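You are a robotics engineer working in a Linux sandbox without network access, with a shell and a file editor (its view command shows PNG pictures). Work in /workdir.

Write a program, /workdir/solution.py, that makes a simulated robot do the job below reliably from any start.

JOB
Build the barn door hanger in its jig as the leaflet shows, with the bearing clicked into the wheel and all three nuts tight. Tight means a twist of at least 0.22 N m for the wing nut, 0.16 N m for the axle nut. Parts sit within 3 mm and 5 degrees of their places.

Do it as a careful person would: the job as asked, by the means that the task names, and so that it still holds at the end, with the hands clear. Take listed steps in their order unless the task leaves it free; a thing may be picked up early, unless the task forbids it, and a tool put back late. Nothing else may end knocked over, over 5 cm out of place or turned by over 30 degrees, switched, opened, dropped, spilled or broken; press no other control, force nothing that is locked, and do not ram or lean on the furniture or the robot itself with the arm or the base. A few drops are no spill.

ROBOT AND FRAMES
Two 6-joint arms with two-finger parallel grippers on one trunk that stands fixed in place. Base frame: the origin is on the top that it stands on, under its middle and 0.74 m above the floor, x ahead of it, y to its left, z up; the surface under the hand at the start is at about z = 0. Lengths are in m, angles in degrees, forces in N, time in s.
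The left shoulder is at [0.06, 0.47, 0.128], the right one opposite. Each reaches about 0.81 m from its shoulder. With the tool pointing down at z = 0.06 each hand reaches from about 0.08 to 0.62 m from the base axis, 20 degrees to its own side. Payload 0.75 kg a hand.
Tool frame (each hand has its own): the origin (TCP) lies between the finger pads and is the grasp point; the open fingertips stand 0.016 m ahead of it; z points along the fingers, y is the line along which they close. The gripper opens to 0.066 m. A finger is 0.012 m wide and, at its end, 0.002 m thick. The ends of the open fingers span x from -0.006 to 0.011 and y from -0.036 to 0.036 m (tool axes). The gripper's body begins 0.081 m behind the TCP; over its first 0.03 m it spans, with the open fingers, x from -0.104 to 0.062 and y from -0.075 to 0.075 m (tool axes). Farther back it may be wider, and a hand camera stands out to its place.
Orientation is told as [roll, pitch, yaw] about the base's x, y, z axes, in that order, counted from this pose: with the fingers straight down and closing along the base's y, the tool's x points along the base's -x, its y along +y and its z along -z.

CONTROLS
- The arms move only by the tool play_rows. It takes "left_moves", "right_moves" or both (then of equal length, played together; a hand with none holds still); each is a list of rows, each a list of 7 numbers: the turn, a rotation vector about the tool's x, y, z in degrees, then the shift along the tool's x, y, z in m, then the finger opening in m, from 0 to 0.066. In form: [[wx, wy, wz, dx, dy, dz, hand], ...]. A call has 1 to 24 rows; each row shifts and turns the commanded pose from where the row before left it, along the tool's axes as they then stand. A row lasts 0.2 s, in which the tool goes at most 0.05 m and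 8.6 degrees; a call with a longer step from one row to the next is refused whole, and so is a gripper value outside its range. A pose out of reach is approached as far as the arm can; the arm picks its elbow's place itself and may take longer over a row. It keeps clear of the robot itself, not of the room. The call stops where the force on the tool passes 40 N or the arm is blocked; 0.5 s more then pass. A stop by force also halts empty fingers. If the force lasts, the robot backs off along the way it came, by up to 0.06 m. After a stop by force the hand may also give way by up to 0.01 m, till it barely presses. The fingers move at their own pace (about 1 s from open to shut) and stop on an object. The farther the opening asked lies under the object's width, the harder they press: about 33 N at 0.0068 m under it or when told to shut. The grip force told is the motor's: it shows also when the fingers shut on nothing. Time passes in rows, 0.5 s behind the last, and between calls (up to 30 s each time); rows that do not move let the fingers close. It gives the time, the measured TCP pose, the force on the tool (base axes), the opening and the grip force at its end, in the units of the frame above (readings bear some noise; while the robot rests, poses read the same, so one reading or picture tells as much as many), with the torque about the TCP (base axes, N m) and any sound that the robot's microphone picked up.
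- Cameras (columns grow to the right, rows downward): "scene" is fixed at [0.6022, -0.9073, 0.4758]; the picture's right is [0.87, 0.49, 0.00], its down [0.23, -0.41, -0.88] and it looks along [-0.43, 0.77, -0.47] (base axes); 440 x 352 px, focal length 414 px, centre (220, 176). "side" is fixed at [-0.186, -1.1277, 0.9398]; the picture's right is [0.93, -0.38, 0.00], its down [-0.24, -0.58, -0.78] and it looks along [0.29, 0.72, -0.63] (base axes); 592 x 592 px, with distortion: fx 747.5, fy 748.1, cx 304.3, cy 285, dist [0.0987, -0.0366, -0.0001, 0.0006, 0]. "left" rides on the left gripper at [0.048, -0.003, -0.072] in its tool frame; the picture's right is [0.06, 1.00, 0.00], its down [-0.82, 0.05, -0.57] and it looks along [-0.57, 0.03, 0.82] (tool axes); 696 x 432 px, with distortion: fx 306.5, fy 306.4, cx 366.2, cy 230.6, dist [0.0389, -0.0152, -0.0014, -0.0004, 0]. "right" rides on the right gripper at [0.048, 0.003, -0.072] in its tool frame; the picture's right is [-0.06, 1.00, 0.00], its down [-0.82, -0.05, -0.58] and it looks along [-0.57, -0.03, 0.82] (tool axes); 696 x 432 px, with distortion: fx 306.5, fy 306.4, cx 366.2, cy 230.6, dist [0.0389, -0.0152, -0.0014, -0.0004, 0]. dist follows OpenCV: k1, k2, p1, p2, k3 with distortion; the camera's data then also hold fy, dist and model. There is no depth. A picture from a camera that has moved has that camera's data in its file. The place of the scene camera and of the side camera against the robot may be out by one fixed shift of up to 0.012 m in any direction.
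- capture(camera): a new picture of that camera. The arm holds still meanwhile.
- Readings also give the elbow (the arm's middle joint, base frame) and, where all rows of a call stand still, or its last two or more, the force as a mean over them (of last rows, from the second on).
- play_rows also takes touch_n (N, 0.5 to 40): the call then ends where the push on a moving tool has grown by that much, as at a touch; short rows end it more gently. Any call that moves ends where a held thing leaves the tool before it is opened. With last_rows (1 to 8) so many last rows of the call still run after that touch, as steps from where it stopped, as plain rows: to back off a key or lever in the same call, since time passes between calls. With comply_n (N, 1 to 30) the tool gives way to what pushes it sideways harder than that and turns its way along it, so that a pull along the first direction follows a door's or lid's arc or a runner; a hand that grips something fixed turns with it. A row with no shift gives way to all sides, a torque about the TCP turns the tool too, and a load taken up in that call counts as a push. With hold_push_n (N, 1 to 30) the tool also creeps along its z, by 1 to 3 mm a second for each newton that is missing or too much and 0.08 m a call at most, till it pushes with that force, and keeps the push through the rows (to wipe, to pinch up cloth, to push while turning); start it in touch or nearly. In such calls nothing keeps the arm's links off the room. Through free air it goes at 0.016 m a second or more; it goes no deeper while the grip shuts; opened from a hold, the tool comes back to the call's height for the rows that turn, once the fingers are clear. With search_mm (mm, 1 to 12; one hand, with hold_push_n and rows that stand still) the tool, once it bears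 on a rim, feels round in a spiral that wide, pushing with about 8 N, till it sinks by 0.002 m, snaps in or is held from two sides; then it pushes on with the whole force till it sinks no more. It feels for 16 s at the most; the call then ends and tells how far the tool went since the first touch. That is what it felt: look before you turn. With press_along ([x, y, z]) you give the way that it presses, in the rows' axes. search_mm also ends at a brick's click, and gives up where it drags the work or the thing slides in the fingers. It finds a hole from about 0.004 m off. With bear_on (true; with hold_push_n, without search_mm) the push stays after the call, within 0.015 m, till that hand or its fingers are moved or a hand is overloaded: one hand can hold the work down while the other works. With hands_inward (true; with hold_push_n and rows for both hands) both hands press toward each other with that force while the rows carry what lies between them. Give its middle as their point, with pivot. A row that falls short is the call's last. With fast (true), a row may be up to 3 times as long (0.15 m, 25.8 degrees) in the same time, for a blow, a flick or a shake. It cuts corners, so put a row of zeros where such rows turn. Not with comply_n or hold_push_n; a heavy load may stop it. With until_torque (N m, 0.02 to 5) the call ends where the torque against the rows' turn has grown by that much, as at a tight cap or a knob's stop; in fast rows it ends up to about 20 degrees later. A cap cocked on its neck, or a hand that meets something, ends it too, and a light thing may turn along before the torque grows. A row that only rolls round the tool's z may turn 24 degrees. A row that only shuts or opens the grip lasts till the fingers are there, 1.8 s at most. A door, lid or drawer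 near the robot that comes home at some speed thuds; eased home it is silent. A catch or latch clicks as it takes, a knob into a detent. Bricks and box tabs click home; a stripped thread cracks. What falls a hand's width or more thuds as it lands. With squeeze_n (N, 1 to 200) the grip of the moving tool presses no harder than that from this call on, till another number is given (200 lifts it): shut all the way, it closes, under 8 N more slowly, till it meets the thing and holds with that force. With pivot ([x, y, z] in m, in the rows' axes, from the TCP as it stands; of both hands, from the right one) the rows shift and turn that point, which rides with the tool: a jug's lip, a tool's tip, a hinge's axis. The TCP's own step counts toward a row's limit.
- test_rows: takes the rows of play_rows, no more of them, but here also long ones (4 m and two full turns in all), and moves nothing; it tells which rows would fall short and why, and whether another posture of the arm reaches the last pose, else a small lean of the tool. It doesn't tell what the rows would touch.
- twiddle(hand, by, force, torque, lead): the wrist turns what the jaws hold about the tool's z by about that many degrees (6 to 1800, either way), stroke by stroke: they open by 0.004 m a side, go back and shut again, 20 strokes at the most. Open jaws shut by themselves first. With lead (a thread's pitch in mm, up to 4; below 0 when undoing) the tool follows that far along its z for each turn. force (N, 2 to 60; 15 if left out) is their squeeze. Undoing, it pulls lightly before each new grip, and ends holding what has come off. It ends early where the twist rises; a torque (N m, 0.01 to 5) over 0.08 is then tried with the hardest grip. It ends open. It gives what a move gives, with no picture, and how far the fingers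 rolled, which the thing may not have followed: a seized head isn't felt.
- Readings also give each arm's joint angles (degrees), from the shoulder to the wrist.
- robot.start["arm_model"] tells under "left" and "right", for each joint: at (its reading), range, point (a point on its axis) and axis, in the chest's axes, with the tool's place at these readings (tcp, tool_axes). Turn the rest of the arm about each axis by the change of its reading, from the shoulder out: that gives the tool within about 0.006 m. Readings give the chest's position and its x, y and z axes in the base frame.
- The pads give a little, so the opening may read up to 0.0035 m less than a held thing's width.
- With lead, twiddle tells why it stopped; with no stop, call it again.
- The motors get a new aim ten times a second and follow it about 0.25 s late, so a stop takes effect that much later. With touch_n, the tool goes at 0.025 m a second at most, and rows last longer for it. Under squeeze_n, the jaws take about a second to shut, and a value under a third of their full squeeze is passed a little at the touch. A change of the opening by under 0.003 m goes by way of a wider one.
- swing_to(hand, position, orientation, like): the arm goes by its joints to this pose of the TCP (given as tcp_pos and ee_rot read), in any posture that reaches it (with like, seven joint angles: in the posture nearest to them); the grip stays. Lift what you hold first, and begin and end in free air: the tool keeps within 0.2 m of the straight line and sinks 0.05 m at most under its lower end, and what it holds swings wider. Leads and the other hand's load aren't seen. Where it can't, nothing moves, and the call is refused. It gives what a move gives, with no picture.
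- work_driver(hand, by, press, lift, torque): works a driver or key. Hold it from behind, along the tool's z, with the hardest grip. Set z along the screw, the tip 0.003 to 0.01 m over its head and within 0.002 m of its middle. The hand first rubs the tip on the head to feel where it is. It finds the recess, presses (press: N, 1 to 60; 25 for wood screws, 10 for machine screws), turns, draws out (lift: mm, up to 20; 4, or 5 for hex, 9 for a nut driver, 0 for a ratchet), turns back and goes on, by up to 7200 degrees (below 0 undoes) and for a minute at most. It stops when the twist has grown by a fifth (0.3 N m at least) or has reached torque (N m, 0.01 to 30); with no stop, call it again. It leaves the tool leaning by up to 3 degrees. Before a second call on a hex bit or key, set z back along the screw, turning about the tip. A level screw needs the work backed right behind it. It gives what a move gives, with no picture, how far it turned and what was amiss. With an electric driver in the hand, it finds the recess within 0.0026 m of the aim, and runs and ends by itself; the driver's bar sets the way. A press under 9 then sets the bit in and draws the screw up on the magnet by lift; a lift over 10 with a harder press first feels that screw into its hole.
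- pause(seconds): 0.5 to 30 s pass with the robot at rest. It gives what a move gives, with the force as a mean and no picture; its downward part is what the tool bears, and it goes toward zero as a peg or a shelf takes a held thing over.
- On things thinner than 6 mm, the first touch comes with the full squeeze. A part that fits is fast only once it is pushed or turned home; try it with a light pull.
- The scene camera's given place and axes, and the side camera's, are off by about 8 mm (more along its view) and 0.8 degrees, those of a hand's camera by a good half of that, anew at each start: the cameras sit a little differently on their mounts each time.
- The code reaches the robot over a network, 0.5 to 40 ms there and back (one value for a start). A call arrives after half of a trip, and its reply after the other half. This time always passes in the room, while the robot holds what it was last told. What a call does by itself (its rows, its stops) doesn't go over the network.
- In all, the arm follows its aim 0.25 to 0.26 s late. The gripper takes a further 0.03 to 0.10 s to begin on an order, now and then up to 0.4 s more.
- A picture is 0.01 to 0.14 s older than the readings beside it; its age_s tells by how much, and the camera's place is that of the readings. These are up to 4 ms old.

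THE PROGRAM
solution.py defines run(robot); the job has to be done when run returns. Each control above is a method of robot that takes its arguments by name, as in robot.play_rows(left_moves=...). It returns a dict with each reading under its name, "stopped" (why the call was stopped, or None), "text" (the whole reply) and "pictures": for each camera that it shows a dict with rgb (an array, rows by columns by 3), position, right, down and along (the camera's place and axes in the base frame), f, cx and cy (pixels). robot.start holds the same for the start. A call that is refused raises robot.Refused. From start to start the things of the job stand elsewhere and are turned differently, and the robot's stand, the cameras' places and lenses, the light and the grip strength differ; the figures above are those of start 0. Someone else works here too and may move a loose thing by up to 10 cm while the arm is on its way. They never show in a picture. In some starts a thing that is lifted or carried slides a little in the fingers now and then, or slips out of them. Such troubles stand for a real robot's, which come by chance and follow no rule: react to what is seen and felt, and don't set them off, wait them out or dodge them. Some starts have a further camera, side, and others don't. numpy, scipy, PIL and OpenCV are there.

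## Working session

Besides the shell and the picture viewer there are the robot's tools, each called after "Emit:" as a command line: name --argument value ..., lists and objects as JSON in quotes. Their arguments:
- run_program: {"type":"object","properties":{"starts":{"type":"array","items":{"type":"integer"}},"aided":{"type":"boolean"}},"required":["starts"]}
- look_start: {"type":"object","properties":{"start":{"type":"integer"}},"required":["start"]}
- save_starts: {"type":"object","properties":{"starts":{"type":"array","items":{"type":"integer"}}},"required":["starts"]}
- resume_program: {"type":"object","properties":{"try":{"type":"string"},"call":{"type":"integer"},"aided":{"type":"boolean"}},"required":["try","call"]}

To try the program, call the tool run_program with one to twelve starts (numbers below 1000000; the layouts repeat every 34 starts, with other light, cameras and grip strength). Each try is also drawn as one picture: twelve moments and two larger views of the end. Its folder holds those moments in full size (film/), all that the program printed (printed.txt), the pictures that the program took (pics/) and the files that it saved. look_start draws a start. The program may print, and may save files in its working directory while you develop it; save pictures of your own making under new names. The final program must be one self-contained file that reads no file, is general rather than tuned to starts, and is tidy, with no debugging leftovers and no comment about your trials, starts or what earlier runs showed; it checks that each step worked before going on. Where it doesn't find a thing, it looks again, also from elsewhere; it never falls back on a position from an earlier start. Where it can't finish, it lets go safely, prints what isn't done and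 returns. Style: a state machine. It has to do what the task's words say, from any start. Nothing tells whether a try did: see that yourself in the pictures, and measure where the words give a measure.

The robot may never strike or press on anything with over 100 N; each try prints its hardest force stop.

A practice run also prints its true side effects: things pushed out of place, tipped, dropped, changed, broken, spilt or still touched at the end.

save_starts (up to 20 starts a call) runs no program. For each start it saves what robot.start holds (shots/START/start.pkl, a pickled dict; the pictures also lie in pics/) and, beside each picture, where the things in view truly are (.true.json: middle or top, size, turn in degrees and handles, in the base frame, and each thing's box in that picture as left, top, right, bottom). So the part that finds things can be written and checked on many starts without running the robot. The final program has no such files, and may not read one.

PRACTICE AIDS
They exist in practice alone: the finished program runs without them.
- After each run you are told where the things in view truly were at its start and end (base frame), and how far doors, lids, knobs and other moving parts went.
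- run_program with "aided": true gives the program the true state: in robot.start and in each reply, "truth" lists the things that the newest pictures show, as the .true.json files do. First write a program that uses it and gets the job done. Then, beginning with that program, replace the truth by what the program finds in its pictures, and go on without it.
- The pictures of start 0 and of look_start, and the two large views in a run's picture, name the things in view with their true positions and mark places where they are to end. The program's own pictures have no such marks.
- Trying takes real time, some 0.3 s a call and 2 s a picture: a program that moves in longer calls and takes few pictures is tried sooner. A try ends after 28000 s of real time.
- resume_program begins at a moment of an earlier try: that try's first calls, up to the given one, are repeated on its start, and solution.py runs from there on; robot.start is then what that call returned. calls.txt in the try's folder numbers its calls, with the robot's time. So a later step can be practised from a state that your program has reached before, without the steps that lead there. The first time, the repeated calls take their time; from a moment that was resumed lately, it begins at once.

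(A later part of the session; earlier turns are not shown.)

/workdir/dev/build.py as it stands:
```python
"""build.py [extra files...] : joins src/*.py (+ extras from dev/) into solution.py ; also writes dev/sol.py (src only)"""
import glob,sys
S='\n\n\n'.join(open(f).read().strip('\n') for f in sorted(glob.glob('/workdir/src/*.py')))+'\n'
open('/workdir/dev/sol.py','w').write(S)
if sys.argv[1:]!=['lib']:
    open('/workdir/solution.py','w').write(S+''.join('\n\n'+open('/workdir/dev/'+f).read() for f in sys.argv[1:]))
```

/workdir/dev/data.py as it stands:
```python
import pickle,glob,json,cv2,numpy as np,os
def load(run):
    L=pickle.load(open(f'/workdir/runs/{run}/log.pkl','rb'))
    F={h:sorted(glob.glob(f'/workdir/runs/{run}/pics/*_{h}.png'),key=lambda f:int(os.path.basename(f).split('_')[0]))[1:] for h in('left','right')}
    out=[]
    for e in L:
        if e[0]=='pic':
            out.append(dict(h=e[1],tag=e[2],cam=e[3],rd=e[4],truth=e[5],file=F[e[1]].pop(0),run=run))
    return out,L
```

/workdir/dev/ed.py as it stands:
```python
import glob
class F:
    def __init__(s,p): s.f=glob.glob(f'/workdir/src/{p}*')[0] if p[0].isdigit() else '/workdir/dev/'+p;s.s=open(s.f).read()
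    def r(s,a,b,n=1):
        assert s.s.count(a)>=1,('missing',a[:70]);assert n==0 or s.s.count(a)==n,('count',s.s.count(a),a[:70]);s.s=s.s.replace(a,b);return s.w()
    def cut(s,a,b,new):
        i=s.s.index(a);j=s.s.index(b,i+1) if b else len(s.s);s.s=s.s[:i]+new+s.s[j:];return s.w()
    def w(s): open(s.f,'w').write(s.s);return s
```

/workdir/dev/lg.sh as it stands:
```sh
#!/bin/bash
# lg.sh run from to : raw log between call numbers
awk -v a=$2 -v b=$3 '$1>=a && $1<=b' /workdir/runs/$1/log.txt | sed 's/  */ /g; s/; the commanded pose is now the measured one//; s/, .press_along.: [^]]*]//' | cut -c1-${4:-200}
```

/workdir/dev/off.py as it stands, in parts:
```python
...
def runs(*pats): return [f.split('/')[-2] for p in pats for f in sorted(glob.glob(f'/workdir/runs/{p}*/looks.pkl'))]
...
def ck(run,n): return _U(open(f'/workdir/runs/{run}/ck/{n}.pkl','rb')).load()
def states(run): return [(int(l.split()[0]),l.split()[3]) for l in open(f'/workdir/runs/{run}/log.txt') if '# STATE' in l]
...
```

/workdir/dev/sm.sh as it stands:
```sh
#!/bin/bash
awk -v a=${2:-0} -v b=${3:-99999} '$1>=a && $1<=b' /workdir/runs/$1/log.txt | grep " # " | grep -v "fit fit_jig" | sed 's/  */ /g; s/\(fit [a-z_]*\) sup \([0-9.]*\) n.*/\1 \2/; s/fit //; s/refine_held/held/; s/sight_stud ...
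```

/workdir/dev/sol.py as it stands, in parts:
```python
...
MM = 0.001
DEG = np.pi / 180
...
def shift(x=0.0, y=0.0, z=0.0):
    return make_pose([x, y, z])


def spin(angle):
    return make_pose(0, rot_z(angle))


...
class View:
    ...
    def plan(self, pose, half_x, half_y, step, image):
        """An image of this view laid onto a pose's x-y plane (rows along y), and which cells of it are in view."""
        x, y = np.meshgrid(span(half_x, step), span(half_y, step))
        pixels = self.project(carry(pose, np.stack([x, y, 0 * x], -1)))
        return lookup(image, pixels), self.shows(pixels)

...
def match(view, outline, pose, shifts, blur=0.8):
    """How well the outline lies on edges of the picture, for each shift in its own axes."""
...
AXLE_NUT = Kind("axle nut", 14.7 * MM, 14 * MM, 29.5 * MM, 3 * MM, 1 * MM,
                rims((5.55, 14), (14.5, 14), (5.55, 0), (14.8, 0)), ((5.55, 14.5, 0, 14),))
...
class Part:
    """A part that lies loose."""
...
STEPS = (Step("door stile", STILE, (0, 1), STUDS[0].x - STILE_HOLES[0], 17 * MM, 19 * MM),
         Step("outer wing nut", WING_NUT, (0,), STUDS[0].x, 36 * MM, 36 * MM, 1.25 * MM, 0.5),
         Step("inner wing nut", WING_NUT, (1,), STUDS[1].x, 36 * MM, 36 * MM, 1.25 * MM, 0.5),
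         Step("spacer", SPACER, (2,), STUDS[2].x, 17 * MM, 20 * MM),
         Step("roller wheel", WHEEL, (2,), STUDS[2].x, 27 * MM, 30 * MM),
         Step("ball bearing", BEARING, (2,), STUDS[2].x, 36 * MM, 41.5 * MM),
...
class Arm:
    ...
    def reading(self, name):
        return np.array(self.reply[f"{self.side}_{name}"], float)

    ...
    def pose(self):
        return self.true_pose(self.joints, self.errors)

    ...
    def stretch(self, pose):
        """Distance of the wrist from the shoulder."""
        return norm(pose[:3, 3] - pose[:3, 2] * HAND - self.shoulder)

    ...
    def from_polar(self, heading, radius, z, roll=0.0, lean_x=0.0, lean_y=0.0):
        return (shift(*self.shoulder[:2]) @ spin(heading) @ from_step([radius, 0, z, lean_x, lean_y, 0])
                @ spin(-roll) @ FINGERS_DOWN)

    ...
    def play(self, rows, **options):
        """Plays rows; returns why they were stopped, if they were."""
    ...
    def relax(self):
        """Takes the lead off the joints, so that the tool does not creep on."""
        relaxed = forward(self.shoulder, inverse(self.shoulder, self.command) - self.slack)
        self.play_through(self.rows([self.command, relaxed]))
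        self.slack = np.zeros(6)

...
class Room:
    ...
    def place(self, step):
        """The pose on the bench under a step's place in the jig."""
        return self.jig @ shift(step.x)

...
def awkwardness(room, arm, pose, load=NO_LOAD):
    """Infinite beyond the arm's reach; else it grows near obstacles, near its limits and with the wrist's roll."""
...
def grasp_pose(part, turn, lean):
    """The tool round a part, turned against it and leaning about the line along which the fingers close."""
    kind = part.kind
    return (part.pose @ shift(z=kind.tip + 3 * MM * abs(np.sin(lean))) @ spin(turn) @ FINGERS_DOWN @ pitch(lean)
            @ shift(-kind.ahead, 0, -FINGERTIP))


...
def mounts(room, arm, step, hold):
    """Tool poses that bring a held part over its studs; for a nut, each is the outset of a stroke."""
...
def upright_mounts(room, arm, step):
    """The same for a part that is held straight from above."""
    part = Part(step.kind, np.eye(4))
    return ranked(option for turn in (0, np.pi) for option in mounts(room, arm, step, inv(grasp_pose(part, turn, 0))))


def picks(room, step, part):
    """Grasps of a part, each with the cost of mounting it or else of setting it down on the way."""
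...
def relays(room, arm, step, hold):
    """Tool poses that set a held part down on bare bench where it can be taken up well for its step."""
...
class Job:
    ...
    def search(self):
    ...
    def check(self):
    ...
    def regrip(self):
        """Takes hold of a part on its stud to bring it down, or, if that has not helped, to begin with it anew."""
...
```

```bash
cd /workdir; dev/sm.sh 046_start280 262 460;  dev/lg.sh 046_start280 310 392 230 | sed 's/; the commanded pose is now the measured one//' | cut -c1-230
```

```text
262 TIGHTEN 
263 RELEASE 
265 CHECK ss 0.80; ss 0.56; fit_on_stud 0.60; height 35.9;
268 CHOOSE plan left cost 1.02 [-52.04 210.14 19. 69.96 0. 0. ];
269 APPROACH refine 0.67;
273 GRASP held 0.76; hold [ 1.45 0.2 18.26] under 37.9 yaw 1.1;
284 AIM hold [ 1.45 0.2 18.26] under 37.9 yaw 1.1;
284 RELAY 
293 CHOOSE plan left cost 0.93 [-53.18 249.4 19. 7.03 0. 0. ];
294 APPROACH refine 0.64;
298 GRASP held 0.70; hold [ 2.53 -0.03 17.27] under 38.8 yaw -7.2;
310 AIM held 0.60; ss 0.77; ss 0.79; plan left cost 1.02 [ -70.84 571.19 67.78 -160.01 -0.1 0.16] stroke 220; hold [ 2.76 -0.1 16.78] under 58.4 yaw -7.1;
317 INSERT under 44.5 off [-0.09 0.08 -6.51];
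343 SCREW EXC Trouble('the fingers closed to 23 mm, not on the wing nut');
363 RECOVER 
364 RELEASE 
366 CHECK ss 0.93; ss 0.62; fit_on_stud 0.66; height 44.0;
369 REGRIP 
386 SCREW 
458 TIGHTEN 
459 RELEASE 

310 # fit refine_held sup 0.70 n 90 [-0.04 0.03 -0.01 -0. 0. 0.86]
310 # hold [ 2.53 -0.03 17.27] under 38.8 yaw -7.2
310 # STATE AIM inner wing nut cpu 37
311 allows<first_allowed<aim test_rows every row is in reach
312 392s l travel<aim 24 | 244.9 -57.3 93.9 | 0.3 0.1 90.0 |F -6 17 -3 |T -0.16 |g 15.1 31 
313 392s l travel<aim 1 | 245.0 -57.9 85.7 | 0.2 0.1 90.2 |F 2 -3 4 |T -0.10 |g 15.1 32 
314 393s l look<look<measure_hold 1 | 245.1 -57.9 84.4 | 0.2 0.0 90.2 |F 2 -2 3 |T -0.11 |g 15.1 31 
315 # fit refine_held sup 0.60 n 90 [-0.01 0.08 -0. -0. 0. -0.04]
315 # fit sight_studs sup 0.77 n 43 [-0. 0.1 -0.44 0. 0.02 0.05]
315 # fit sight_studs sup 0.79 n 68 [ 0.02 -0.02 -0. -0. -0. -0. ]
316 394s l move<aim 1 | 243.9 -73.7 84.4 | 0.1 0.6 90.6 |F -6 19 -3 |T -0.11 |g 15.1 31 
317 395s l move<aim 1 | 243.7 -73.1 73.1 | 0.2 -0.1 90.6 |F 2 -7 2 |T 0.11 |g 15.1 31 
317 # plan left cost 1.02 [ -70.84 571.19 67.78 -160.01 -0.1 0.16] stroke 220
317 # hold [ 2.76 -0.1 16.78] under 58.4 yaw -7.1
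317 # STATE INSERT inner wing nut cpu 37
318 396s l nudge<sink<insert 1 | 243.6 -72.7 68.8 | 0.2 -0.2 90.3 |F 2 -9 2 |T 0.13 |g 15.1 31 
319 396s l nudge<sink<insert 1 | 243.6 -72.4 68.7 | 0.2 -0.3 90.2 |F -4 10 -1 |T 0.11 |g 15.1 31 
320 397s l nudge<sink<insert 1 | 243.5 -72.2 67.7 | 0.3 -0.4 90.2 |F -6 19 -4 |T 0.07 |g 15.1 31 
321 398s l nudge<sink<insert 1 | 244.2 -73.2 66.7 | 0.2 -0.4 90.2 |F -7 20 -2 |T 0.08 |g 15.1 31 
322 398s l nudge<sink<insert 1 | 244.2 -73.3 66.7 | 0.3 -0.4 90.2 |F -6 20 -2 |T -0.05 |g 15.1 31 
323 399s l nudge<sink<insert 1 | 244.0 -73.9 66.9 | 0.2 -0.3 90.2 |F 1 1 1 |T -0.08 |g 15.1 31 
324 400s l nudge<sink<insert 1 | 244.0 -74.3 66.6 | 0.2 -0.2 90.1 |F -4 10 -1 |T -0.02 |g 15.1 32 
325 401s l nudge<sink<insert 1 | 244.0 -74.3 66.5 | 0.2 -0.2 90.1 |F 0 -2 2 |T 0.06 |g 15.1 31 
326 401s l nudge<sink<insert 1 | 243.9 -73.7 64.7 | 0.2 -0.3 90.1 |F 4 -12 2 |T 0.05 |g 15.1 31 
327 402s l nudge<sink<insert 1 | 243.8 -74.0 63.4 | 0.2 -0.3 90.1 |F 5 -15 3 |T 0.07 |g 15.1 31 
328 403s l nudge<sink<insert 1 | 243.6 -73.3 60.8 | 0.3 -0.4 90.1 |F 5 -16 1 |T 0.12 |g 15.1 31 
329 404s l nudge<sink<lower 1 | 244.0 -73.6 59.7 | 0.2 -0.2 90.1 |F 7 -22 3 |T 0.14 |g 15.1 31 
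330 404s l nudge<sink<lower 1 | 244.0 -73.6 59.7 | 0.2 -0.2 90.1 |F 8 -21 5 |T -0.04 |g 15.1 31 
331 405s l nudge<sink<lower 1 | 243.9 -73.5 59.7 | 0.1 0.1 90.1 |F 8 -21 5 |T -0.07 |g 15.1 32 
332 406s l nudge<sink<lower 1 | 243.9 -73.4 59.7 | -0.1 0.5 90.1 |F 9 -23 4 |T -0.08 |g 15.1 30 
333 406s l nudge<sink<lower 1 | 243.9 -73.3 59.7 | -0.1 0.7 90.1 |F 10 -25 2 |T -0.11 |g 15.1 31 
334 407s l nudge<sink<lower 1 | 243.8 -73.3 59.7 | -0.1 0.7 90.1 |F 8 -25 4 |T -0.06 |g 15.1 31 
335 408s l nudge<sink<lower 1 | 243.8 -73.3 59.6 | -0.2 0.8 90.1 |F 9 -22 5 |T -0.08 |g 15.1 31 
336 409s l nudge<sink<lower 1 | 243.8 -73.2 59.6 | -0.2 0.9 90.1 |F 9 -22 6 |T -0.05 |g 15.1 31 
337 409s l nudge<sink<lower 1 | 243.8 -73.2 59.6 | -0.3 1.1 90.1 |F 8 -22 7 |T -0.12 |g 15.1 31 
338 410s l nudge<sink<lower 1 | 243.8 -73.1 59.6 | -0.3 1.2 90.1 |F 7 -20 8 |T -0.08 |g 15.1 31 
339 411s l nudge<sink<lower 1 | 243.7 -73.1 59.3 | -0.5 1.6 90.1 |F 9 -21 8 |T -0.12 |g 15.1 30 
340 412s l nudge<sink<lower 1 | 243.7 -73.0 59.3 | -0.6 1.9 90.1 |F 8 -24 7 |T -0.10 |g 14.9 30 
341 412s l nudge<sink<lower 1 | 243.6 -73.0 59.3 | -0.6 1.9 90.1 |F 9 -23 7 |T -0.11 |g 14.9 31 
342 413s l nudge<sink<lower 1 | 243.6 -72.9 59.2 | -0.6 2.0 90.1 |F 9 -22 8 |T -0.14 |g 14.9 31 
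343 414s l nudge<sink<lower 1 | 243.7 -72.9 59.2 | -0.6 2.0 90.1 |F 6 -13 10 |T -0.13 |g 14.9 31 
343 # under 44.5 off [-0.09 0.08 -6.51]
343 # STATE SCREW inner wing nut cpu 37
344 417s l roll<screw 9 | 241.8 -77.0 58.4 | 1.9 -2.7 -108.7 |F 2 -4 3 |T 0.12 |g 14.4 30 {'until_torque': 0.15} 
345 418s l ease<screw 1 | 241.7 -77.0 58.4 | 1.9 -2.6 -109.5 |F 6 -16 3 |T 0.11 |g 14.4 31 
346 420s l roll_back<screw 9 | 242.2 -76.9 58.4 | 2.1 -2.6 -109.5 |F 2 -8 2 |T 0.01 |g 49.3 0 {'left hand out of reach, approached as far as the arm can': "row 1 (row 1: the arm can't take that pose from this posture; short by 0.0
347 421s l relax<roll_back<screw 1 | 242.2 -76.9 58.3 | 2.1 -2.6 -109.5 |F 2 -7 1 |T 0.04 |g 49.3 0 
348 422s l set_grip<roll_back<screw 2 | 242.6 -77.1 58.1 | 2.1 -2.7 -109.5 |F 6 -17 5 |T 0.01 |g 14.6 31 
349 423s l roll<screw 1 | 241.5 -76.2 58.1 | 4.5 -4.4 -119.0 |F 9 -25 7 |T 0.11 |g 14.8 32 {'until_torque': 0.15} 
350 424s l ease<screw 1 | 241.4 -76.1 58.2 | 4.6 -4.6 -119.2 |F 9 -29 3 |T 0.10 |g 14.8 31 
351 425s l roll_back<screw 9 | 241.8 -76.0 58.3 | 4.8 -4.5 -119.2 |F -1 3 -1 |T -0.02 |g 48.8 0 {'left hand out of reach, approached as far as the arm can': "row 1 (row 1: the arm can't take that pose from this posture; short by 0
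352 426s l relax<roll_back<screw 1 | 241.8 -76.0 58.3 | 4.8 -4.5 -119.2 |F -0 3 -0 |T 0.01 |g 48.8 0 
353 428s l set_grip<roll_back<screw 2 | 242.0 -75.6 59.0 | 4.5 -4.5 -119.0 |F 2 -7 2 |T -0.05 |g 14.6 31 
354 428s l roll<screw 1 | 241.0 -74.8 59.1 | 7.5 -5.3 -128.2 |F 9 -26 5 |T 0.13 |g 14.9 31 {'until_torque': 0.15} 
355 429s l ease<screw 1 | 240.9 -74.7 59.2 | 7.6 -5.3 -128.8 |F 6 -19 0 |T 0.14 |g 14.9 31 
356 432s l roll_back<screw 9 | 228.2 -71.3 53.4 | -5.9 4.3 49.0 |F 4 -19 3 |T -0.22 |g 49.3 1 
357 433s l nudge<settle<roll_back 1 | 229.7 -69.3 54.8 | -5.4 4.3 49.5 |F -6 9 -2 |T -0.01 |g 49.0 0 
358 434s l nudge<settle<roll_back 1 | 238.9 -66.4 56.6 | -5.5 4.1 50.2 |F -6 13 -1 |T 0.09 |g 49.0 0 
359 434s l nudge<settle<roll_back 1 | 250.1 -66.7 56.4 | -5.5 3.9 50.9 |F -6 16 -2 |T 0.13 |g 49.0 0 
360 435s l nudge<settle<roll_back 1 | 251.1 -69.2 57.4 | -5.5 3.9 50.9 |F -6 16 -0 |T 0.04 |g 49.0 0 
361 436s l nudge<settle<roll_back 1 | 252.3 -71.6 58.0 | -5.5 3.9 51.0 |F -5 16 -2 |T -0.11 |g 49.0 0 
362 437s l relax<roll_back<screw 1 | 252.6 -72.3 61.6 | -5.5 3.8 50.9 |F -5 14 -2 |T -0.02 |g 49.0 0 
363 438s l set_grip<roll_back<screw 2 | 251.2 -72.8 61.3 | -5.5 3.8 50.8 |F -0 4 1 |T -0.07 |g 23.2 31 
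363 # EXC Trouble('the fingers closed to 23 mm, not on the wing nut')
363 # STATE RECOVER inner wing nut cpu 37
364 439s l set_grip<recover 2 | 251.4 -71.8 61.4 | -5.4 3.7 50.8 |F -1 4 3 |T -0.10 |g 22.7 31 
364 # STATE RELEASE inner wing nut cpu 37
365 440s l set_grip<release 2 | 251.8 -72.8 61.5 | -5.6 3.8 50.8 |F -3 6 -2 |T 0.06 |g 28.6 0 
366 441s l move<rise<release 1 | 251.0 -71.4 77.4 | -5.5 3.7 50.8 |F 1 -0 -5 |T 0.01 |g 28.6 0 
366 # STATE CHECK inner wing nut cpu 37
367 442s l travel<check 3 | 236.2 -84.0 87.0 | -5.3 3.5 50.5 |F -4 11 0 |T -0.06 |g 65.5 0 
368 443s l look<look<check 1 | 236.3 -84.3 87.0 | -5.4 3.6 50.5 |F -1 6 1 |T -0.15 |g 65.5 0 
369 # fit sight_studs sup 0.93 n 72 [-0.01 -0.26 -0.61 -0.19 0.16 -0.01]
369 # fit sight_studs sup 0.62 n 64 [ 0.2 -0. -0. -0. -0. 0. ]
369 # fit fit_on_stud sup 0.66 n 109 [-0.04 -0.05 0. 0. -0. 0.99]
369 # height 44.0
369 # STATE REGRIP inner wing nut cpu 37
370 allows<first_allowed<plan_upright test_rows every row is in reach
371 445s l travel<come_over_stud<regrip 9 | 238.0 -67.7 73.8 | -0.9 0.0 4.9 |F -2 2 2 |T 0.11 |g 28.6 0 
372 446s l move<come_over_stud<regrip 1 | 245.3 -70.5 58.3 | 0.6 0.5 4.6 |F -7 19 -1 |T 0.08 |g 28.6 0 
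373 447s l set_grip<close_on<regrip 2 | 245.9 -75.0 57.9 | -0.4 0.2 4.5 |F -4 7 -0 |T 0.01 |g 15.3 31 
374 448s l nudge<sink<lower 1 | 245.9 -75.0 57.8 | -0.4 0.2 4.5 |F 0 -4 1 |T -0.01 |g 15.3 31 
375 449s l nudge<sink<lower 1 | 245.9 -75.1 57.7 | -0.4 0.2 4.5 |F 2 -8 -1 |T -0.05 |g 15.3 31 
376 449s l nudge<sink<lower 1 | 246.1 -75.3 57.3 | -0.5 0.2 4.5 |F 2 -10 0 |T -0.02 |g 15.3 31 
377 450s l nudge<sink<lower 1 | 246.1 -75.3 57.2 | -0.5 0.2 4.5 |F 5 -20 5 |T -0.09 |g 15.3 31 
378 451s l nudge<sink<lower 1 | 246.1 -75.3 57.1 | -0.7 0.1 4.5 |F 7 -22 6 |T -0.17 |g 15.3 31 
379 452s l nudge<sink<lower 1 | 246.1 -75.1 57.1 | -1.1 0.0 4.7 |F 8 -25 6 |T -0.09 |g 15.3 30 
380 452s l nudge<sink<lower 1 | 246.0 -75.1 57.1 | -1.2 0.0 4.7 |F 7 -22 3 |T -0.12 |g 15.3 31 
381 453s l nudge<sink<lower 1 | 246.0 -75.1 57.1 | -1.4 -0.1 4.7 |F 9 -26 6 |T -0.06 |g 15.3 31 
382 454s l nudge<sink<lower 1 | 246.0 -75.0 57.0 | -1.7 -0.2 4.8 |F 9 -28 5 |T -0.06 |g 15.3 31 
383 454s l nudge<sink<lower 1 | 245.9 -75.0 57.0 | -1.8 -0.2 4.8 |F 9 -27 6 |T -0.07 |g 15.3 31 
384 455s l nudge<sink<lower 1 | 245.9 -74.9 57.0 | -2.0 -0.3 4.8 |F 9 -29 7 |T 0.01 |g 15.3 31 
385 456s l nudge<sink<lower 1 | 245.9 -74.9 57.0 | -2.2 -0.3 4.8 |F 10 -28 7 |T -0.07 |g 15.5 32 
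386 456s l nudge<sink<lower 1 | 245.9 -74.9 57.0 | -2.2 -0.3 4.8 |F 7 -25 9 |T -0.04 |g 15.5 31 
386 # STATE SCREW inner wing nut cpu 38
387 460s l roll<screw 8 | 244.9 -74.5 56.5 | 2.0 0.1 -169.1 |F 1 -6 2 |T 0.17 |g 14.2 31 {'until_torque': 0.15} 
388 461s l ease<screw 1 | 244.9 -74.5 56.6 | 2.0 0.1 -169.2 |F -3 3 0 |T 0.13 |g 14.2 31 
389 463s l roll_back<screw 9 | 236.7 -68.0 50.4 | 0.6 0.7 9.1 |F 1 -7 3 |T -0.14 |g 49.1 0 
390 464s l nudge<settle<roll_back 1 | 251.4 -67.8 55.6 | 0.8 0.4 10.7 |F -8 19 -2 |T 0.17 |g 49.3 0 
391 465s l nudge<settle<roll_back 1 | 252.6 -70.6 57.0 | 0.8 0.4 10.7 |F -6 20 -2 |T -0.08 |g 49.3 0 
392 466s l nudge<settle<roll_back 1 | 248.5 -74.7 57.3 | 0.8 0.4 10.6 |F -7 20 -3 |T -0.10 |g 49.3 0 
```

```bash
cd /workdir; cat > dev/t34.py <<'EOF'
import glob,re,numpy as np
R=[]
for f in sorted(glob.glob('/workdir/runs/0[34]*/log.txt')):
    if f.split('/')[-2]<'031': continue
    cur=None;st=''
    for l in open(f):
        m=re.match(r'(\d+) # STATE (\w+) (.*?) ?cpu',l)
        if m: st,name=m[2],m[3]
        if '# plan' in l and st=='AIM' and 'nut' in name:
            v=l.split('[')[1].split(']')[0].split();cur=dict(run=f.split('/')[-2],name=name[:5],side=l.split()[3][0],r=float(v[1]),F=0,oor=0,exc=0,n=0,rp=[]);R.append(cur)
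        if st=='CHOOSE': cur=None
        if cur and st in('INSERT','SCREW','TIGHTEN'):
            m=re.search(r'\| (\S+) +(\S+) +(\S+) \|F +(\S+) +(\S+) +(\S+)',re.sub(' +',' ',l))
            if m: cur['F']=max(cur['F'],np.linalg.norm([float(m[i]) for i in(4,5,6)]));cur['n']+=1;cur['rp'].append(np.hypot(float(m[1]),float(m[2])))
            cur['oor']+='out of reach' in l;cur['exc']+='EXC' in l
R.sort(key=lambda c:-c['r'])
for c in R[:26]+R[-4:]: print(c['run'],c['name'],c['side'],c['r'],'F%.0f'%c['F'],'calls',c['n'],'oor',c['oor'],'exc',c['exc'],'tilt range %.1f'%np.ptp(c['rp'] or [0]))
print(len(R))
EOF
python3 dev/t34.py; cd dev; python3 - <<'EOF'
from off import *
job=ck('046_start280',310)[0];a=job.arms[0]
for r in(.5,.52,.53,.54,.55,.56,.57): print(r,a.stretch(a.from_polar(-1.2,r,.08)))
EOF
```

```text
042_start246 inner l 571.74 F25 calls 77 oor 0 exc 0 tilt range 1.3
046_start280 inner l 571.19 F31 calls 119 oor 2 exc 1 tilt range 9.2
045_start276 inner l 565.44 F24 calls 73 oor 0 exc 0 tilt range 1.7
031_start163 inner l 565.17 F20 calls 86 oor 0 exc 0 tilt range 0.9
044_start265 inner l 564.48 F28 calls 89 oor 0 exc 0 tilt range 0.9
042_start242 inner l 563.95 F26 calls 85 oor 0 exc 0 tilt range 1.7
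031_start159 inner l 563.14 F21 calls 73 oor 0 exc 0 tilt range 1.1
032_start218 inner l 562.29 F20 calls 79 oor 0 exc 0 tilt range 1.1
043_start252 inner l 561.97 F26 calls 90 oor 0 exc 0 tilt range 2.4
042_start241 inner l 561.7 F23 calls 99 oor 0 exc 0 tilt range 0.5
045_start272 inner l 561.35 F23 calls 75 oor 0 exc 0 tilt range 0.7
045_start275 inner l 561.24 F21 calls 73 oor 0 exc 0 tilt range 0.5
043_start263 inner l 561.19 F25 calls 92 oor 0 exc 0 tilt range 2.4
043_start261 inner l 561.08 F22 calls 78 oor 0 exc 0 tilt range 2.3
043_start258 inner l 561.06 F23 calls 72 oor 0 exc 0 tilt range 2.1
046_start286 inner l 560.88 F22 calls 77 oor 0 exc 0 tilt range 1.8
046_start278 inner l 560.86 F23 calls 81 oor 0 exc 0 tilt range 1.0
042_start244 inner l 560.41 F20 calls 77 oor 0 exc 0 tilt range 1.2
031_start156 inner l 559.79 F20 calls 78 oor 0 exc 0 tilt range 1.9
042_start247 inner l 559.6 F25 calls 78 oor 0 exc 0 tilt range 1.8
046_start281 inner l 559.56 F20 calls 73 oor 0 exc 0 tilt range 0.6
043_start259 inner l 559.26 F21 calls 79 oor 0 exc 0 tilt range 0.6
031_start157 inner l 558.78 F17 calls 64 oor 0 exc 0 tilt range 0.8
045_start269 inner l 558.29 F21 calls 71 oor 0 exc 0 tilt range 2.2
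044_start259 inner l 557.97 F19 calls 69 oor 0 exc 0 tilt range 1.1
046_start284 inner l 557.93 F25 calls 83 oor 0 exc 0 tilt range 1.6
043_start257 axle  r 235.18 F16 calls 43 oor 0 exc 0 tilt range 0.8
031_start187 axle  r 230.84 F19 calls 43 oor 0 exc 0 tilt range 0.5
043_start255 axle  r 230.66 F11 calls 42 oor 0 exc 0 tilt range 0.8
046_start289 axle  r 230.18 F15 calls 40 oor 0 exc 0 tilt range 0.8
204
0.5 0.5225063540283506
0.52 0.5416760009452145
0.53 0.5512829491286666
0.54 0.5609036370001536
0.55 0.5705373695035234
0.56 0.5801834968352685
0.57 0.5898414108894017
```

```bash
cd /workdir/dev; cat > e8.py <<'EOF'
from ed import F
F('60').r('''    costs = [awkwardness(room, arm, shift(z=12 * MM) @ pose) for pose in poses]
''','''    overreach = max(arm.stretch(poses[0]) - TURNING_STRETCH, 0) / MM if step.lead else 0
    costs = [awkwardness(room, arm, shift(z=12 * MM) @ pose) + overreach for pose in poses]
''').r('''LONGEST_STRETCH = 0.596
''','''LONGEST_STRETCH = 0.596
TURNING_STRETCH = 0.583     # an arm that is straighter than this turns a nut badly
''').r('''    takers = [one for one in room.arms if upright_mounts(room, one, step)]
''','''    onward = [mount for taker in room.arms for mount in upright_mounts(room, taker, step)[:1]]
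''').r('''        near = [taker for taker in takers if 0.2 < norm([x, y] - taker.shoulder[:2]) < 0.555]
''','''        near = [mount for mount in onward if 0.2 < norm([x, y] - mount.arm.shoulder[:2]) < 0.555]
''').r('''                taking = min(awkwardness(room, taker, grasp_pose(Part(kind, spot), turn, 0))
                             for taker, turn in product(near, (0, np.pi)))
''','''                taking = min(mount.cost + awkwardness(room, mount.arm, grasp_pose(Part(kind, spot), turn, 0))
                             for mount, turn in product(near, (0, np.pi)))
''')
EOF
python3 e8.py; cat t27.py; cat > t35.py <<'EOF'
from off import *
for run in runs('042','043','044','045','046'):
    S=states(run)
    for n,s in S:
        if s=='RELAY' or s=='AIM' and run[-3:] in('246','280','276','265') :
            try: job=ck(run,n)[0]
            except Exception as e: continue
            if job.hold is None or s=='AIM' and job.step is not STEPS[2]: continue
            a=job.arm;M=mounts(job.room,a,job.step,job.hold);R=relays(job.room,a,job.step,job.hold)
            spot=R[0].pose@job.hold;P=picks(job.room,job.step,Part(job.step.kind,spot))
            print(run,n,s,job.step.name,a.side,'mount %.1f'%(M[0].cost if M else 99),'from',(a.pose@job.hold)[:2,3],'to',spot[:2,3],'%.1f'%R[0].cost,P[0].arm.side,'%.1f'%P[0].cost)
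EOF
python3 t35.py
```

```text
# relay spots for the stile and for others, in all recent runs
from t26 import *
from multiprocessing import Pool
def one(run):
    S=states(run);im=None;out=[];j0,_,V=survey_of(run);j0.room.chart([v for v in V if v.state=='survey'])
    for n in [n for n,s in S if s=='AIM'][:4]:
        job,T,_=ck(run,n)
        if job.hold is None: continue
        job.room.bare,job.room.footing=j0.room.bare,j0.room.footing;t0=time.process_time()
        if im is None:
            im,P=mapim(job);cv2.polylines(im,[np.int32([P(p) for p in job.room.footing[:,0]])],True,(255,255,0))
        r=relays(job.room,job.arm,job.step,job.hold)
        if not r: out.append('NONE');continue
        s=r[0].pose@job.hold;k=job.step.kind;out.append('%.1f'%r[0].cost)
        cv2.polylines(im,[np.int32([P(p) for p in carry(s,np.array([[1,1,0],[1,-1,0],[-1,-1,0],[-1,1,0]])*[*k.half,0])])],True,(0,255,255),2)
    print(run,'%.0fs'%(time.process_time()-t0),end=' ');cv2.putText(im,run+' '+' '.join(out),(135,75),0,.5,(255,255,255),1)
    return im[60:480,130:500]
if __name__=='__main__':
    R=runs('042','031')
    with Pool(4) as p: sheet(p.map(one,R),6,0.66)Traceback (most recent call last):
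  File "/workdir/dev/t35.py", line 9, in <module>
    a=job.arm;M=mounts(job.room,a,job.step,job.hold);R=relays(job.room,a,job.step,job.hold)
                                                       ~~~~~~^^^^^^^^^^^^^^^^^^^^^^^^^^^^^^
  File "/workdir/dev/sol.py", line 1452, in relays
    beyond = max(-cv2.pointPolygonTest(room.footing, (x, y), True), 0)
                                       ^^^^^^^^^^^^
AttributeError: 'Room' object has no attribute 'footing'
```

```bash
cd /workdir/dev; sed -i "s/'042',//" t35.py; python3 t35.py
```

```text
043_start255 109 RELAY door stile left mount 99.0 from [0.14 0.14] to [0.18 0.06] 1.1 right 0.3
043_start255 275 RELAY inner wing nut left mount 99.0 from [-0.03  0.12] to [0.15 0.06] 1.0 right 0.2
043_start256 247 RELAY inner wing nut left mount 99.0 from [0.31 0.05] to [0.12 0.06] 1.2 right 0.2
043_start257 253 RELAY inner wing nut right mount 99.0 from [-0.08 -0.05] to [-0.   -0.27] 1.2 right 0.2
043_start260 310 RELAY inner wing nut left mount 99.0 from [0.08 0.15] to [0.21 0.06] 0.9 right 0.2
044_start259 152 RELAY door stile left mount 0.0 from [ 0.2  -0.01] to [0.33 0.12] 1.0 left 0.1
044_start265 252 AIM inner wing nut left mount 0.5 from [0.23 0.2 ] to [0.21 0.24] 1.3 left 0.5
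045_start269 109 RELAY outer wing nut left mount 0.2 from [0.17 0.09] to [0.06 0.18] 0.9 left 0.2
045_start276 245 AIM inner wing nut left mount 0.5 from [0.27 0.37] to [0.27 0.36] 1.3 left 0.5
046_start280 284 AIM inner wing nut left mount 99.0 from [0.19 0.31] to [0.12 0.06] 1.3 right 0.2
046_start280 284 RELAY inner wing nut left mount 99.0 from [0.19 0.31] to [0.12 0.06] 1.3 right 0.2
046_start280 310 AIM inner wing nut left mount 6.0 from [0.21 0.27] to [0.12 0.06] 1.3 right 0.2
046_start285 245 RELAY inner wing nut right mount 99.0 from [ 0.42 -0.01] to [ 0.39 -0.03] 0.9 right 0.2
046_start289 111 RELAY door stile left mount 99.0 from [0.14 0.15] to [0.18 0.06] 1.1 right 0.3
046_start289 275 RELAY inner wing nut left mount 99.0 from [-0.03  0.12] to [0.15 0.06] 1.0 right 0.2
```

```bash
cd /workdir; python3 dev/build.py h.py g.py; cat > dev/t36.py <<'EOF'
import glob,re,sys,numpy as np
for p in sys.argv[1:]:
  for f in sorted(glob.glob(f'/workdir/runs/{p}*/log.txt')):
    out=[];run=[]
    for l in open(f):
        m=re.search(r'\|T +(\S+)',l)
        if m and 'roll<screw' in l: run.append(float(m[1]))
        if m and 'roll<tighten' in l: out.append('%.2f/%.2f/%s%s'%(np.median(run[:-1]),run[-1],m[1],'' if 'torque' in l.split('stopped')[-1] and 'stopped' in l else '?'))
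        if 'STATE CHOOSE' in l: run=[]
    print(f.split('/')[-2],*out,sep='   ')
EOF
python3 dev/t36.py 045 046; grep "roll<tighten" runs/046_start278/log.txt | sed 's/  */ /g' | cut -c1-330
```

```text
045_start266   0.13/-0.09/0.08   0.11/-0.29/0.05   0.19/-0.37/-0.30
045_start267   0.10/-0.29/0.16   0.13/-0.07/0.22   0.17/-0.39/-0.23
045_start268   0.17/-0.30/0.06   0.16/-0.37/0.08   0.15/-0.32/-0.22
045_start269   0.14/-0.27/0.12   0.14/-0.25/0.12   0.16/-0.20/-0.19
045_start270   0.12/-0.20/0.05   0.12/-0.20/0.14   0.12/-0.27/-0.31
045_start271   0.17/-0.35/0.09   0.15/-0.40/0.02   0.11/-0.47/-0.30
045_start272   0.12/-0.05/0.19   0.11/-0.03/0.06   0.18/-0.32/-0.20
045_start273   0.12/-0.08/0.07   0.17/-0.24/0.32   0.13/-0.23/-0.25
045_start274   0.14/-0.22/0.12   0.13/-0.31/0.02   0.12/-0.40/-0.29
045_start275   0.17/-0.19/0.09   0.15/-0.23/0.14   0.14/-0.39/-0.27
045_start276   0.12/-0.33/0.15   0.14/-0.15/0.60?   0.14/-0.15/0.36   0.10/-0.18/-0.19
045_start277   0.16/-0.30/0.20   0.18/-0.15/0.05   0.18/-0.23/-0.20
046_start278   0.13/0.02/0.47?   0.13/0.02/0.15   0.11/-0.34/0.14   0.15/-0.35/-0.41
046_start279   0.15/-0.19/0.10   0.12/-0.21/0.14   0.15/-0.33/-0.16
046_start280   0.15/-0.24/0.11   0.14/-0.13/0.00   0.19/-0.41/-0.30
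046_start281   0.15/-0.06/0.07   0.13/-0.26/0.11   0.13/-0.39/-0.41
046_start282   0.18/-0.28/0.09   0.15/-0.10/0.10   0.17/-0.39/-0.15
046_start283   0.14/-0.31/0.12   0.15/-0.30/0.11   0.14/-0.38/-0.27
046_start284   0.14/-0.23/0.18   0.13/-0.24/0.15   0.11/-0.40/-0.29
046_start285   0.17/-0.30/0.10   0.16/-0.12/0.11   0.10/-0.38/-0.42
046_start286   0.18/-0.30/-0.07   0.15/-0.30/0.05   0.11/-0.35/-0.15
046_start287   0.12/-0.02/0.62?   0.12/-0.02/0.37   0.15/-0.12/0.18   0.13/-0.23/-0.29
046_start288   0.12/-0.09/0.07   0.14/-0.16/0.08   0.12/-0.36/-0.36
046_start289   0.15/-0.30/0.11   0.17/-0.22/0.12   0.17/-0.38/-0.13
223 292s l roll<tighten 20 | 198.9 6.3 52.8 | 1.3 0.2 -32.0 |F 1 -4 1 |T 0.47 |g 15.1 28 {'until_torque': 0.5} 
224 298s l roll<tighten 20 | 198.8 5.5 52.6 | 0.6 0.7 -67.2 |F -0 0 -1 |T 0.15 |g 15.5 28 {'until_torque': 0.5} {'stopped': 'stopped in row 13 (left hand): the torque grew by the amount asked; the commanded pose is now the measured one'}
332 449s l roll<tighten 20 | 197.2 -72.7 52.3 | 1.0 0.4 -67.6 |F 3 -13 2 |T 0.14 |g 14.9 28 {'until_torque': 0.5} {'stopped': 'stopped in row 6 (left hand): the torque grew by the amount asked; the commanded pose is now the measured one'}
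578 712s r roll<tighten 20 | 199.1 -207.5 67.9 | 0.3 2.6 147.7 |F 1 4 0 |T -0.41 |g 27.9 28 {'until_torque': 0.22} {'stopped': 'stopped in row 3 (right hand): the torque grew by the amount asked; the commanded pose is now the measured one'}
```

```bash
cd /workdir; ls -t dev | head -100 | tr '\n' ' '; echo; grep -l "until_torque" dev/*.py; ls runs | tr '\n' ' ' | sed 's/_start/:/g'; echo; cat dev/h.py; tail -n +80 dev/g.py
```

```text
t36.py sol.py t35.py e8.py t34.py t33.py e7.py m.png e6.py t32.py t28.py t31.py drop.py off.py e5.py t30.py t29.py f2.txt f1.txt fake.py t27.py e4.py e3.py t26.py g.py h.py e2.py lint.py resume.txt e1.py drop.txt t25.py t24.py t23.py m1.png t22.py t21.py t17.py t20.py t18.py t19.py fake_before.txt x.py v1.py t16.py rep.py t15.py t14.py sag.pkl t13.py t7b.py a.txt t11.py t12.py t10.py crops.pkl t9.py t8.py t7.py t6.py ed.py t5.py t4.py sm.sh lg.sh aid.py t3.py t2.py t1.py t0.py t_z.py t_pole.py t_st.py t_cal.py build.py dims.py ctl3.py ctl2.py base1.py ctl1.py kin2.py kin1.py jig.pkl jig1.py fing.pkl fing1.py vis0.py data.py fing0.py tile.py base0.py lay2.py mont.py lay.py 
dev/e2.py
dev/sol.py
002:1 004:0 005:0 007:1 007:19 007:29 007:33 008:19 008:29 008:33 009:1 009:4 010:0 010:34 011:0 011:34 012:0 013:0 013:34 014:0 015:34 016:0 017:34 018:0 019:34 020:0 021:0 021:1 021:17 021:29 022:1 022:10 022:11 022:13 022:17 022:19 022:2 022:23 022:31 022:34 022:7 022:8 023:8 024:107 024:109 024:110 024:111 024:112 024:120 024:124 024:126 024:127 024:130 024:133 024:134 026:107 026:109 027:110 027:111 027:112 027:116 027:120 027:124 027:126 027:127 027:128 027:130 027:133 027:134 028:120 028:130 029:136 029:137 029:138 029:139 029:140 029:142 029:147 029:148 029:149 029:151 029:152 029:153 030:148 031:155 031:156 031:157 031:159 031:163 031:165 031:166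 031:169 031:180 031:186 031:187 031:198 032:204 032:207 032:210 032:216 032:218 032:230 033:216 034:204 035:216 036:210 037:230 038:230 039:207 040:204 041:240 041:254 042:241 042:242 042:243 042:244 042:245 042:246 042:247 042:248 042:249 042:250 042:251 042:252 043:252 043:253 043:255 043:256 043:257 043:258 043:259 043:260 043:261 043:262 043:263 043:264 044:259 044:265 045:266 045:267 045:268 045:269 045:270 045:271 045:272 045:273 045:274 045:275 045:276 045:277 046:278 046:279 046:280 046:281 046:282 046:283 046:284 046:285 046:286 046:287 046:288 046:289 
import pickle,os,sys,time,traceback
np.set_printoptions(precision=2,suppress=True,linewidth=200)
LOGF=open('log.txt','a',buffering=1)
N=[0];TRUTH={};PICS=[];MOVES=[]
def note(*a): print(N[0],'#',*[f'{x:.4g}' if isinstance(x,float) else x for x in a],file=LOGF)
def mm(T): return np.r_[T[:3,3]*1e3]
def st(T): return to_step(T)*np.r_[[1e3]*3,[1/DEG]*3]
class Spy:
    def __init__(s,r):
        s.r=r;s.start=r.start;s.Refused=r.Refused;s.see(r.start)
    def __getstate__(s): return {}
    def __setstate__(s,d): pass
    def see(s,R):
        T={}
        for t in R.get('truth') or []: T.setdefault(t['name'],[]).append(t)
        TRUTH.update(T)
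    def __getattr__(s,name):
        if name.startswith('_'): raise AttributeError(name)
        def call(**k):
            N[0]+=1
            R=getattr(s.r,name)(**k)
            f=sys._getframe(1);W=[]
            while f and f.f_code.co_name not in('run','main','w'): W.append(f.f_code.co_name);f=f.f_back
            W='<'.join([w for w in W if w not in('play','follow','play_through')][:3])
            h=k.get('hand') or k.get('camera') or ('left' if 'left_moves' in k else 'right')
            if name=='capture':
                s.see(R);p=dict(R['pictures'][h]);p.pop('rgb');PICS.append((N[0],h,p,s.__dict__.get('last')));return R
            ex={a:b for a,b in R.items() if not a.startswith(('left_','right_','chest','text','truth','clock','pictures','stops so','stopped in')) and 'allow' not in a and b}
            ex={a:str(b).replace('the force on the tool changed by as much as was asked; the commanded pose now lies on the row\'s line, as far along as the tool got','TOUCH') for a,b in ex.items()}
            o={a:b for a,b in k.items() if not a.endswith('moves') and a!='hand'}
            if 'clock' in R:
                s.last={a:b for a,b in R.items() if a not in('text','truth','pictures')}
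                MOVES.append((N[0],name,k,s.last,R['stopped']))
                g=lambda n:np.array(R[f'{h}_{n}']);j=lambda v,p:' '.join(f'{x:.{p}f}' for x in v)
                print(N[0],f"{R['clock']:.0f}s",h[0],W,name if name!='play_rows' else len(k[h+'_moves']),'|',j(g('tcp_pos')*1e3,1),'|',j(g('ee_rot'),1),'|F',j(g('contact_force'),0),'|T %.2f'%g('wrist_torque')[2],'|g %.1f %.0f'%(g('opening')*1e3,g('finger_force')),o or '',ex or '',file=LOGF)
            else: print(N[0],W,name,R['text'][:200].replace('\n',' '),file=LOGF)
            return R
        return call
def show(v,*items,tag=''):
    sc=2;im=cv2.resize(v.rgb[...,::-1],None,fx=sc,fy=sc,interpolation=cv2.INTER_CUBIC)
    for f in items:
        for u,s,k in zip(v.project(carry(f.pose,f.outline[:,:3])),f.shown,f.found):
            if s: cv2.circle(im,tuple(int(x) for x in ((u+.5)*sc-.5)*16),14,(0,255,0) if k else (0,0,255),-1,shift=4)
    os.makedirs('ov',exist_ok=True);cv2.imwrite(f'ov/{N[0]:04d}{tag}.jpg',im)
def true_pose(name,i=0):
    t=TRUTH[name][i];return shift(*t['centre'][:2],t['foot_top_z'][0])@spin(t['yaw']*DEG)
def tell(*names):
    for n in names:
        for t in TRUTH.get(n,[]): note('TRUE',n,t['centre'],t['foot_top_z'],'yaw',t['yaw'],'tilt',t['tilt'])
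def save(job,tag):
    os.makedirs('ck',exist_ok=True);pickle.dump((job,TRUTH),open(f'ck/{N[0]}.pkl','wb'));note('CHECKPOINT',tag)
def restore(robot,run,n):
    job,T=pickle.load(open(f'/workdir/runs/{run}/ck/{n}.pkl','rb'));TRUTH.update(T);N[0]=n;job.robot=robot
    for a in job.arms: a.robot=robot
    return job
START=int(os.getcwd().split('start')[-1].split('_')[0]) if 'start' in os.getcwd() else -1
KINDS=(STILE,WING_NUT,SPACER,WHEEL,BEARING,WASHER,AXLE_NUT)
def kind_named(n): return [k for k in KINDS if k.name==n][0]
Kind.__reduce__=lambda k:(kind_named,(k.name,))
def run(robot):
    sys.modules.setdefault(__name__,type(sys)(__name__)).__dict__.update(globals())
    try: main(Spy(robot))
    except Exception: traceback.print_exc(file=LOGF);traceback.print_exc(limit=-2)
    finally: pickle.dump(PICS,open('pics.pkl','wb'));pickle.dump(MOVES,open('moves.pkl','wb'))
```

```bash
cd /workdir; grep "STATE CHECK" runs/046_start282/log.txt; cat > dev/x2.py <<'EOF'
def experiment(job,state):
    step=job.step;job.check();job.done.pop();job.lower=lambda:None;arm=job.arm
    def truth():
        arm.robot.capture(camera=arm.side)
        t=min(TRUTH[step.kind.name],key=lambda t:norm(np.array(t['centre'][:2])-job.place[:2,3]));return t['yaw'],t['foot_top_z'][0]
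    print('left at',truth())
    pu=job.plan_upright
    def mid():
        pu();job.plan.pose=job.plan.pose@spin(120*DEG if step.kind is AXLE_NUT else 70*DEG)
    job.plan_upright=mid
    job.regrip();arm.relax();print('gripped',truth());j0=arm.joints[5]
    def go(d,n,k=1):
        for i in range(n):
            arm.play([[0,0,d/k,0,0,0,0]]*k+[[0,0,0,0,0,0,0]]*3)
            print('%.0f:%.2f:%s'%((arm.joints[5]-j0)/DEG,arm.reading('wrist_torque')[2],truth()[0]),end='  ')
        print()
    go(-2,14);go(-5,8,2);go(5,8,2);go(2,28)
EOF
echo "046_start282 $(grep 'STATE CHECK axle' runs/046_start282/log.txt | cut -d' ' -f1)" > dev/resume.txt; cat dev/resume.txt; python3 dev/build.py h.py g.py x2.py; tail -5 runs/046_start282/calls.txt | cut -c1-150
```

```text
134 # STATE CHECK door stile cpu 27
229 # STATE CHECK outer wing nut cpu 28
328 # STATE CHECK inner wing nut cpu 29
369 # STATE CHECK spacer cpu 31
409 # STATE CHECK roller wheel cpu 32
448 # STATE CHECK ball bearing cpu 33
463 # STATE CHECK ball bearing cpu 34
505 # STATE CHECK washer cpu 35
574 # STATE CHECK axle nut cpu 36
046_start282 574
574 739.3 s play_rows
575 740.5 s play_rows
576 741.2 s play_rows
577 741.2 s capture
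578 745.9 s play_rows
```

Emit:
resume_program --try "046_start282" --call 574 --aided true

```text
start 282: the program ran to its end; ended at 829 s after 130 calls; force stops 0; side effects: hanger nut is still touched; picture: runs/047_start282/film.png
truly, at the start (base frame, m): door stile middle [0.331, 0.2, 0.01], turned 13.0 degrees; spacer middle [0.213, -0.065, 0.005], turned -137.0 degrees; roller wheel middle [0.245, -0.145, 0.008], turned -110.0 degrees; washer middle [0.145, -0.375, 0.015], turned -90.0 degrees; wing nut middle [0.273, -0.011, 0.01], turned -1.0 degrees; wing nut middle [0.109, 0.208, 0.01], turned -163.0 degrees; ball bearing middle [0.325, -0.165, 0.005], turned -82.0 degrees; axle nut middle [0.224, -0.28, 0.007], turned 27.0 degrees; hanger strap middle [0.145, -0.049, 0.039], turned -90.0 degrees; leaflet middle [0.495, -0.403, 0.133], turned -100.0 degrees
truly, at the end (base frame, m): door stile middle [0.145, 0.035, 0.026], turned -90.0 degrees; spacer middle [0.144, -0.156, 0.022], turned -65.0 degrees; roller wheel middle [0.145, -0.155, 0.035], turned -81.0 degrees; washer middle [0.144, -0.156, 0.047], turned -46.0 degrees; wing nut middle [0.145, 0.055, 0.046], turned 1.0 degrees; wing nut middle [0.145, -0.025, 0.046], turned -1.0 degrees; ball bearing middle [0.145, -0.155, 0.041], turned -53.0 degrees; axle nut middle [0.144, -0.156, 0.056], turned -171.0 degrees; hanger strap middle [0.145, -0.049, 0.039], turned -90.0 degrees; leaflet middle [0.495, -0.403, 0.133], turned -100.0 degrees
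axle nut: done
left at (-171.0, 0.049)
gripped (-171.0, 0.049)
-1:-0.23:-170.0  -3:-0.19:-170.0  -6:-0.08:-171.0  -7:-0.10:-171.0  -9:-0.20:-170.0  -11:-0.30:-170.0  -13:-0.37:-170.0  -15:-0.38:-169.0  -17:-0.37:-167.0  -19:-0.45:-165.0  -21:-0.38:-163.0  -23:-0.41:-161.0  -25:-0.34:-159.0  -27:-0.34:-157.0  
-32:-0.28:-152.0  -37:-0.21:-147.0  -42:-0.15:-142.0  -48:-0.08:-137.0  -53:-0.13:-131.0  -58:-0.11:-127.0  -63:-0.14:-122.0  -67:-0.18:-117.0  
-63:0.12:-121.0  -58:0.15:-126.0  -53:0.11:-131.0  -48:0.01:-136.0  -43:0.14:-141.0  -38:0.18:-146.0  -33:0.24:-151.0  -29:0.26:-155.0  
-26:0.32:-157.0  -24:0.29:-159.0  -23:0.44:-160.0  -21:0.35:-162.0  -19:0.48:-164.0  -17:0.39:-166.0  -15:0.50:-168.0  -13:0.50:-169.0  -11:0.49:-171.0  -9:0.56:-171.0  -7:0.72:-171.0  -5:0.64:-171.0  -3:0.59:-171.0  -1:0.60:-171.0  1:0.60:-171.0  3:0.58:-171.0  5:0.31:-171.0  7:0.61:-171.0  9:0.46:-171.0  12:0.34:-171.0  14:0.38:-171.0  15:0.38:-171.0  17:0.43:-171.0  19:0.51:-171.0  21:0.62:-171.0  23:0.48:-171.0  24:0.82:-171.0  26:1.05:-171.0
```

```bash
cd /workdir; echo "046_start282 328" > dev/resume.txt; sed -i 's/go(-2,14);go(-5,8,2);go(5,8,2);go(2,28)/go(-3,10);go(-6,10,2);go(6,10,2);go(3,14)/; s/else 70\*DEG/else 100*DEG/' dev/x2.py; python3 dev/build.py h.py g.py x2.py
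```

```text
(no output)
```

Emit:
resume_program --try "046_start282" --call 328 --aided true

```text
start 282: the program ran to its end; ended at 549 s after 102 calls; force stops 0; side effects: hanger wing1 is still touched; picture: runs/048_start282/film.png
truly, at the start (base frame, m): door stile middle [0.331, 0.2, 0.01], turned 13.0 degrees; spacer middle [0.213, -0.065, 0.005], turned -137.0 degrees; roller wheel middle [0.245, -0.145, 0.008], turned -110.0 degrees; washer middle [0.145, -0.375, 0.015], turned -90.0 degrees; wing nut middle [0.273, -0.011, 0.01], turned -1.0 degrees; wing nut middle [0.109, 0.208, 0.01], turned -163.0 degrees; ball bearing middle [0.325, -0.165, 0.005], turned -82.0 degrees; axle nut middle [0.224, -0.28, 0.007], turned 27.0 degrees; hanger strap middle [0.145, -0.049, 0.039], turned -90.0 degrees; leaflet middle [0.495, -0.403, 0.133], turned -100.0 degrees
truly, at the end (base frame, m): door stile middle [0.145, 0.035, 0.027], turned -90.0 degrees; spacer middle [0.213, -0.065, 0.005], turned -137.0 degrees; roller wheel middle [0.245, -0.145, 0.008], turned -110.0 degrees; washer middle [0.145, -0.375, 0.015], turned -90.0 degrees; wing nut middle [0.145, 0.055, 0.046], turned 1.0 degrees; wing nut middle [0.145, -0.025, 0.046], turned 10.0 degrees; ball bearing middle [0.325, -0.165, 0.005], turned -82.0 degrees; axle nut middle [0.224, -0.28, 0.007], turned 27.0 degrees; hanger strap middle [0.145, -0.049, 0.039], turned -90.0 degrees; leaflet middle [0.495, -0.403, 0.133], turned -100.0 degrees
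inner wing nut: done
left at (-1.0, 0.036)
gripped (-1.0, 0.036)
-2:-0.24:-1.0  -5:-0.24:-1.0  -8:-0.20:-1.0  -12:-0.11:-1.0  -15:-0.13:-1.0  -18:-0.06:-1.0  -21:-0.13:-1.0  -23:-0.25:0.0  -26:-0.31:0.0  -29:-0.32:0.0  
-35:-0.32:1.0  -41:-0.54:2.0  -47:-0.44:8.0  -53:-0.30:14.0  -59:-0.28:20.0  -65:-0.22:27.0  -71:-0.19:33.0  -78:-0.18:40.0  -84:-0.19:46.0  -89:-0.16:52.0  
-84:0.11:51.0  -78:0.09:52.0  -72:0.13:47.0  -66:0.12:41.0  -60:0.18:35.0  -54:0.17:30.0  -48:0.21:26.0  -42:0.29:21.0  -37:0.32:17.0  -31:0.38:14.0  
-28:0.35:14.0  -25:0.35:13.0  -22:0.32:13.0  -18:0.31:13.0  -15:0.26:13.0  -13:0.17:13.0  -9:0.26:13.0  -6:0.13:12.0  -3:0.16:12.0  -0:0.19:12.0  3:0.17:12.0  6:0.17:12.0  8:0.34:12.0  11:0.44:10.0
```

```bash
cd /workdir; python3 dev/lint.py; python3 dev/build.py h.py g.py
```

```text
unused global run
undefined set()
```

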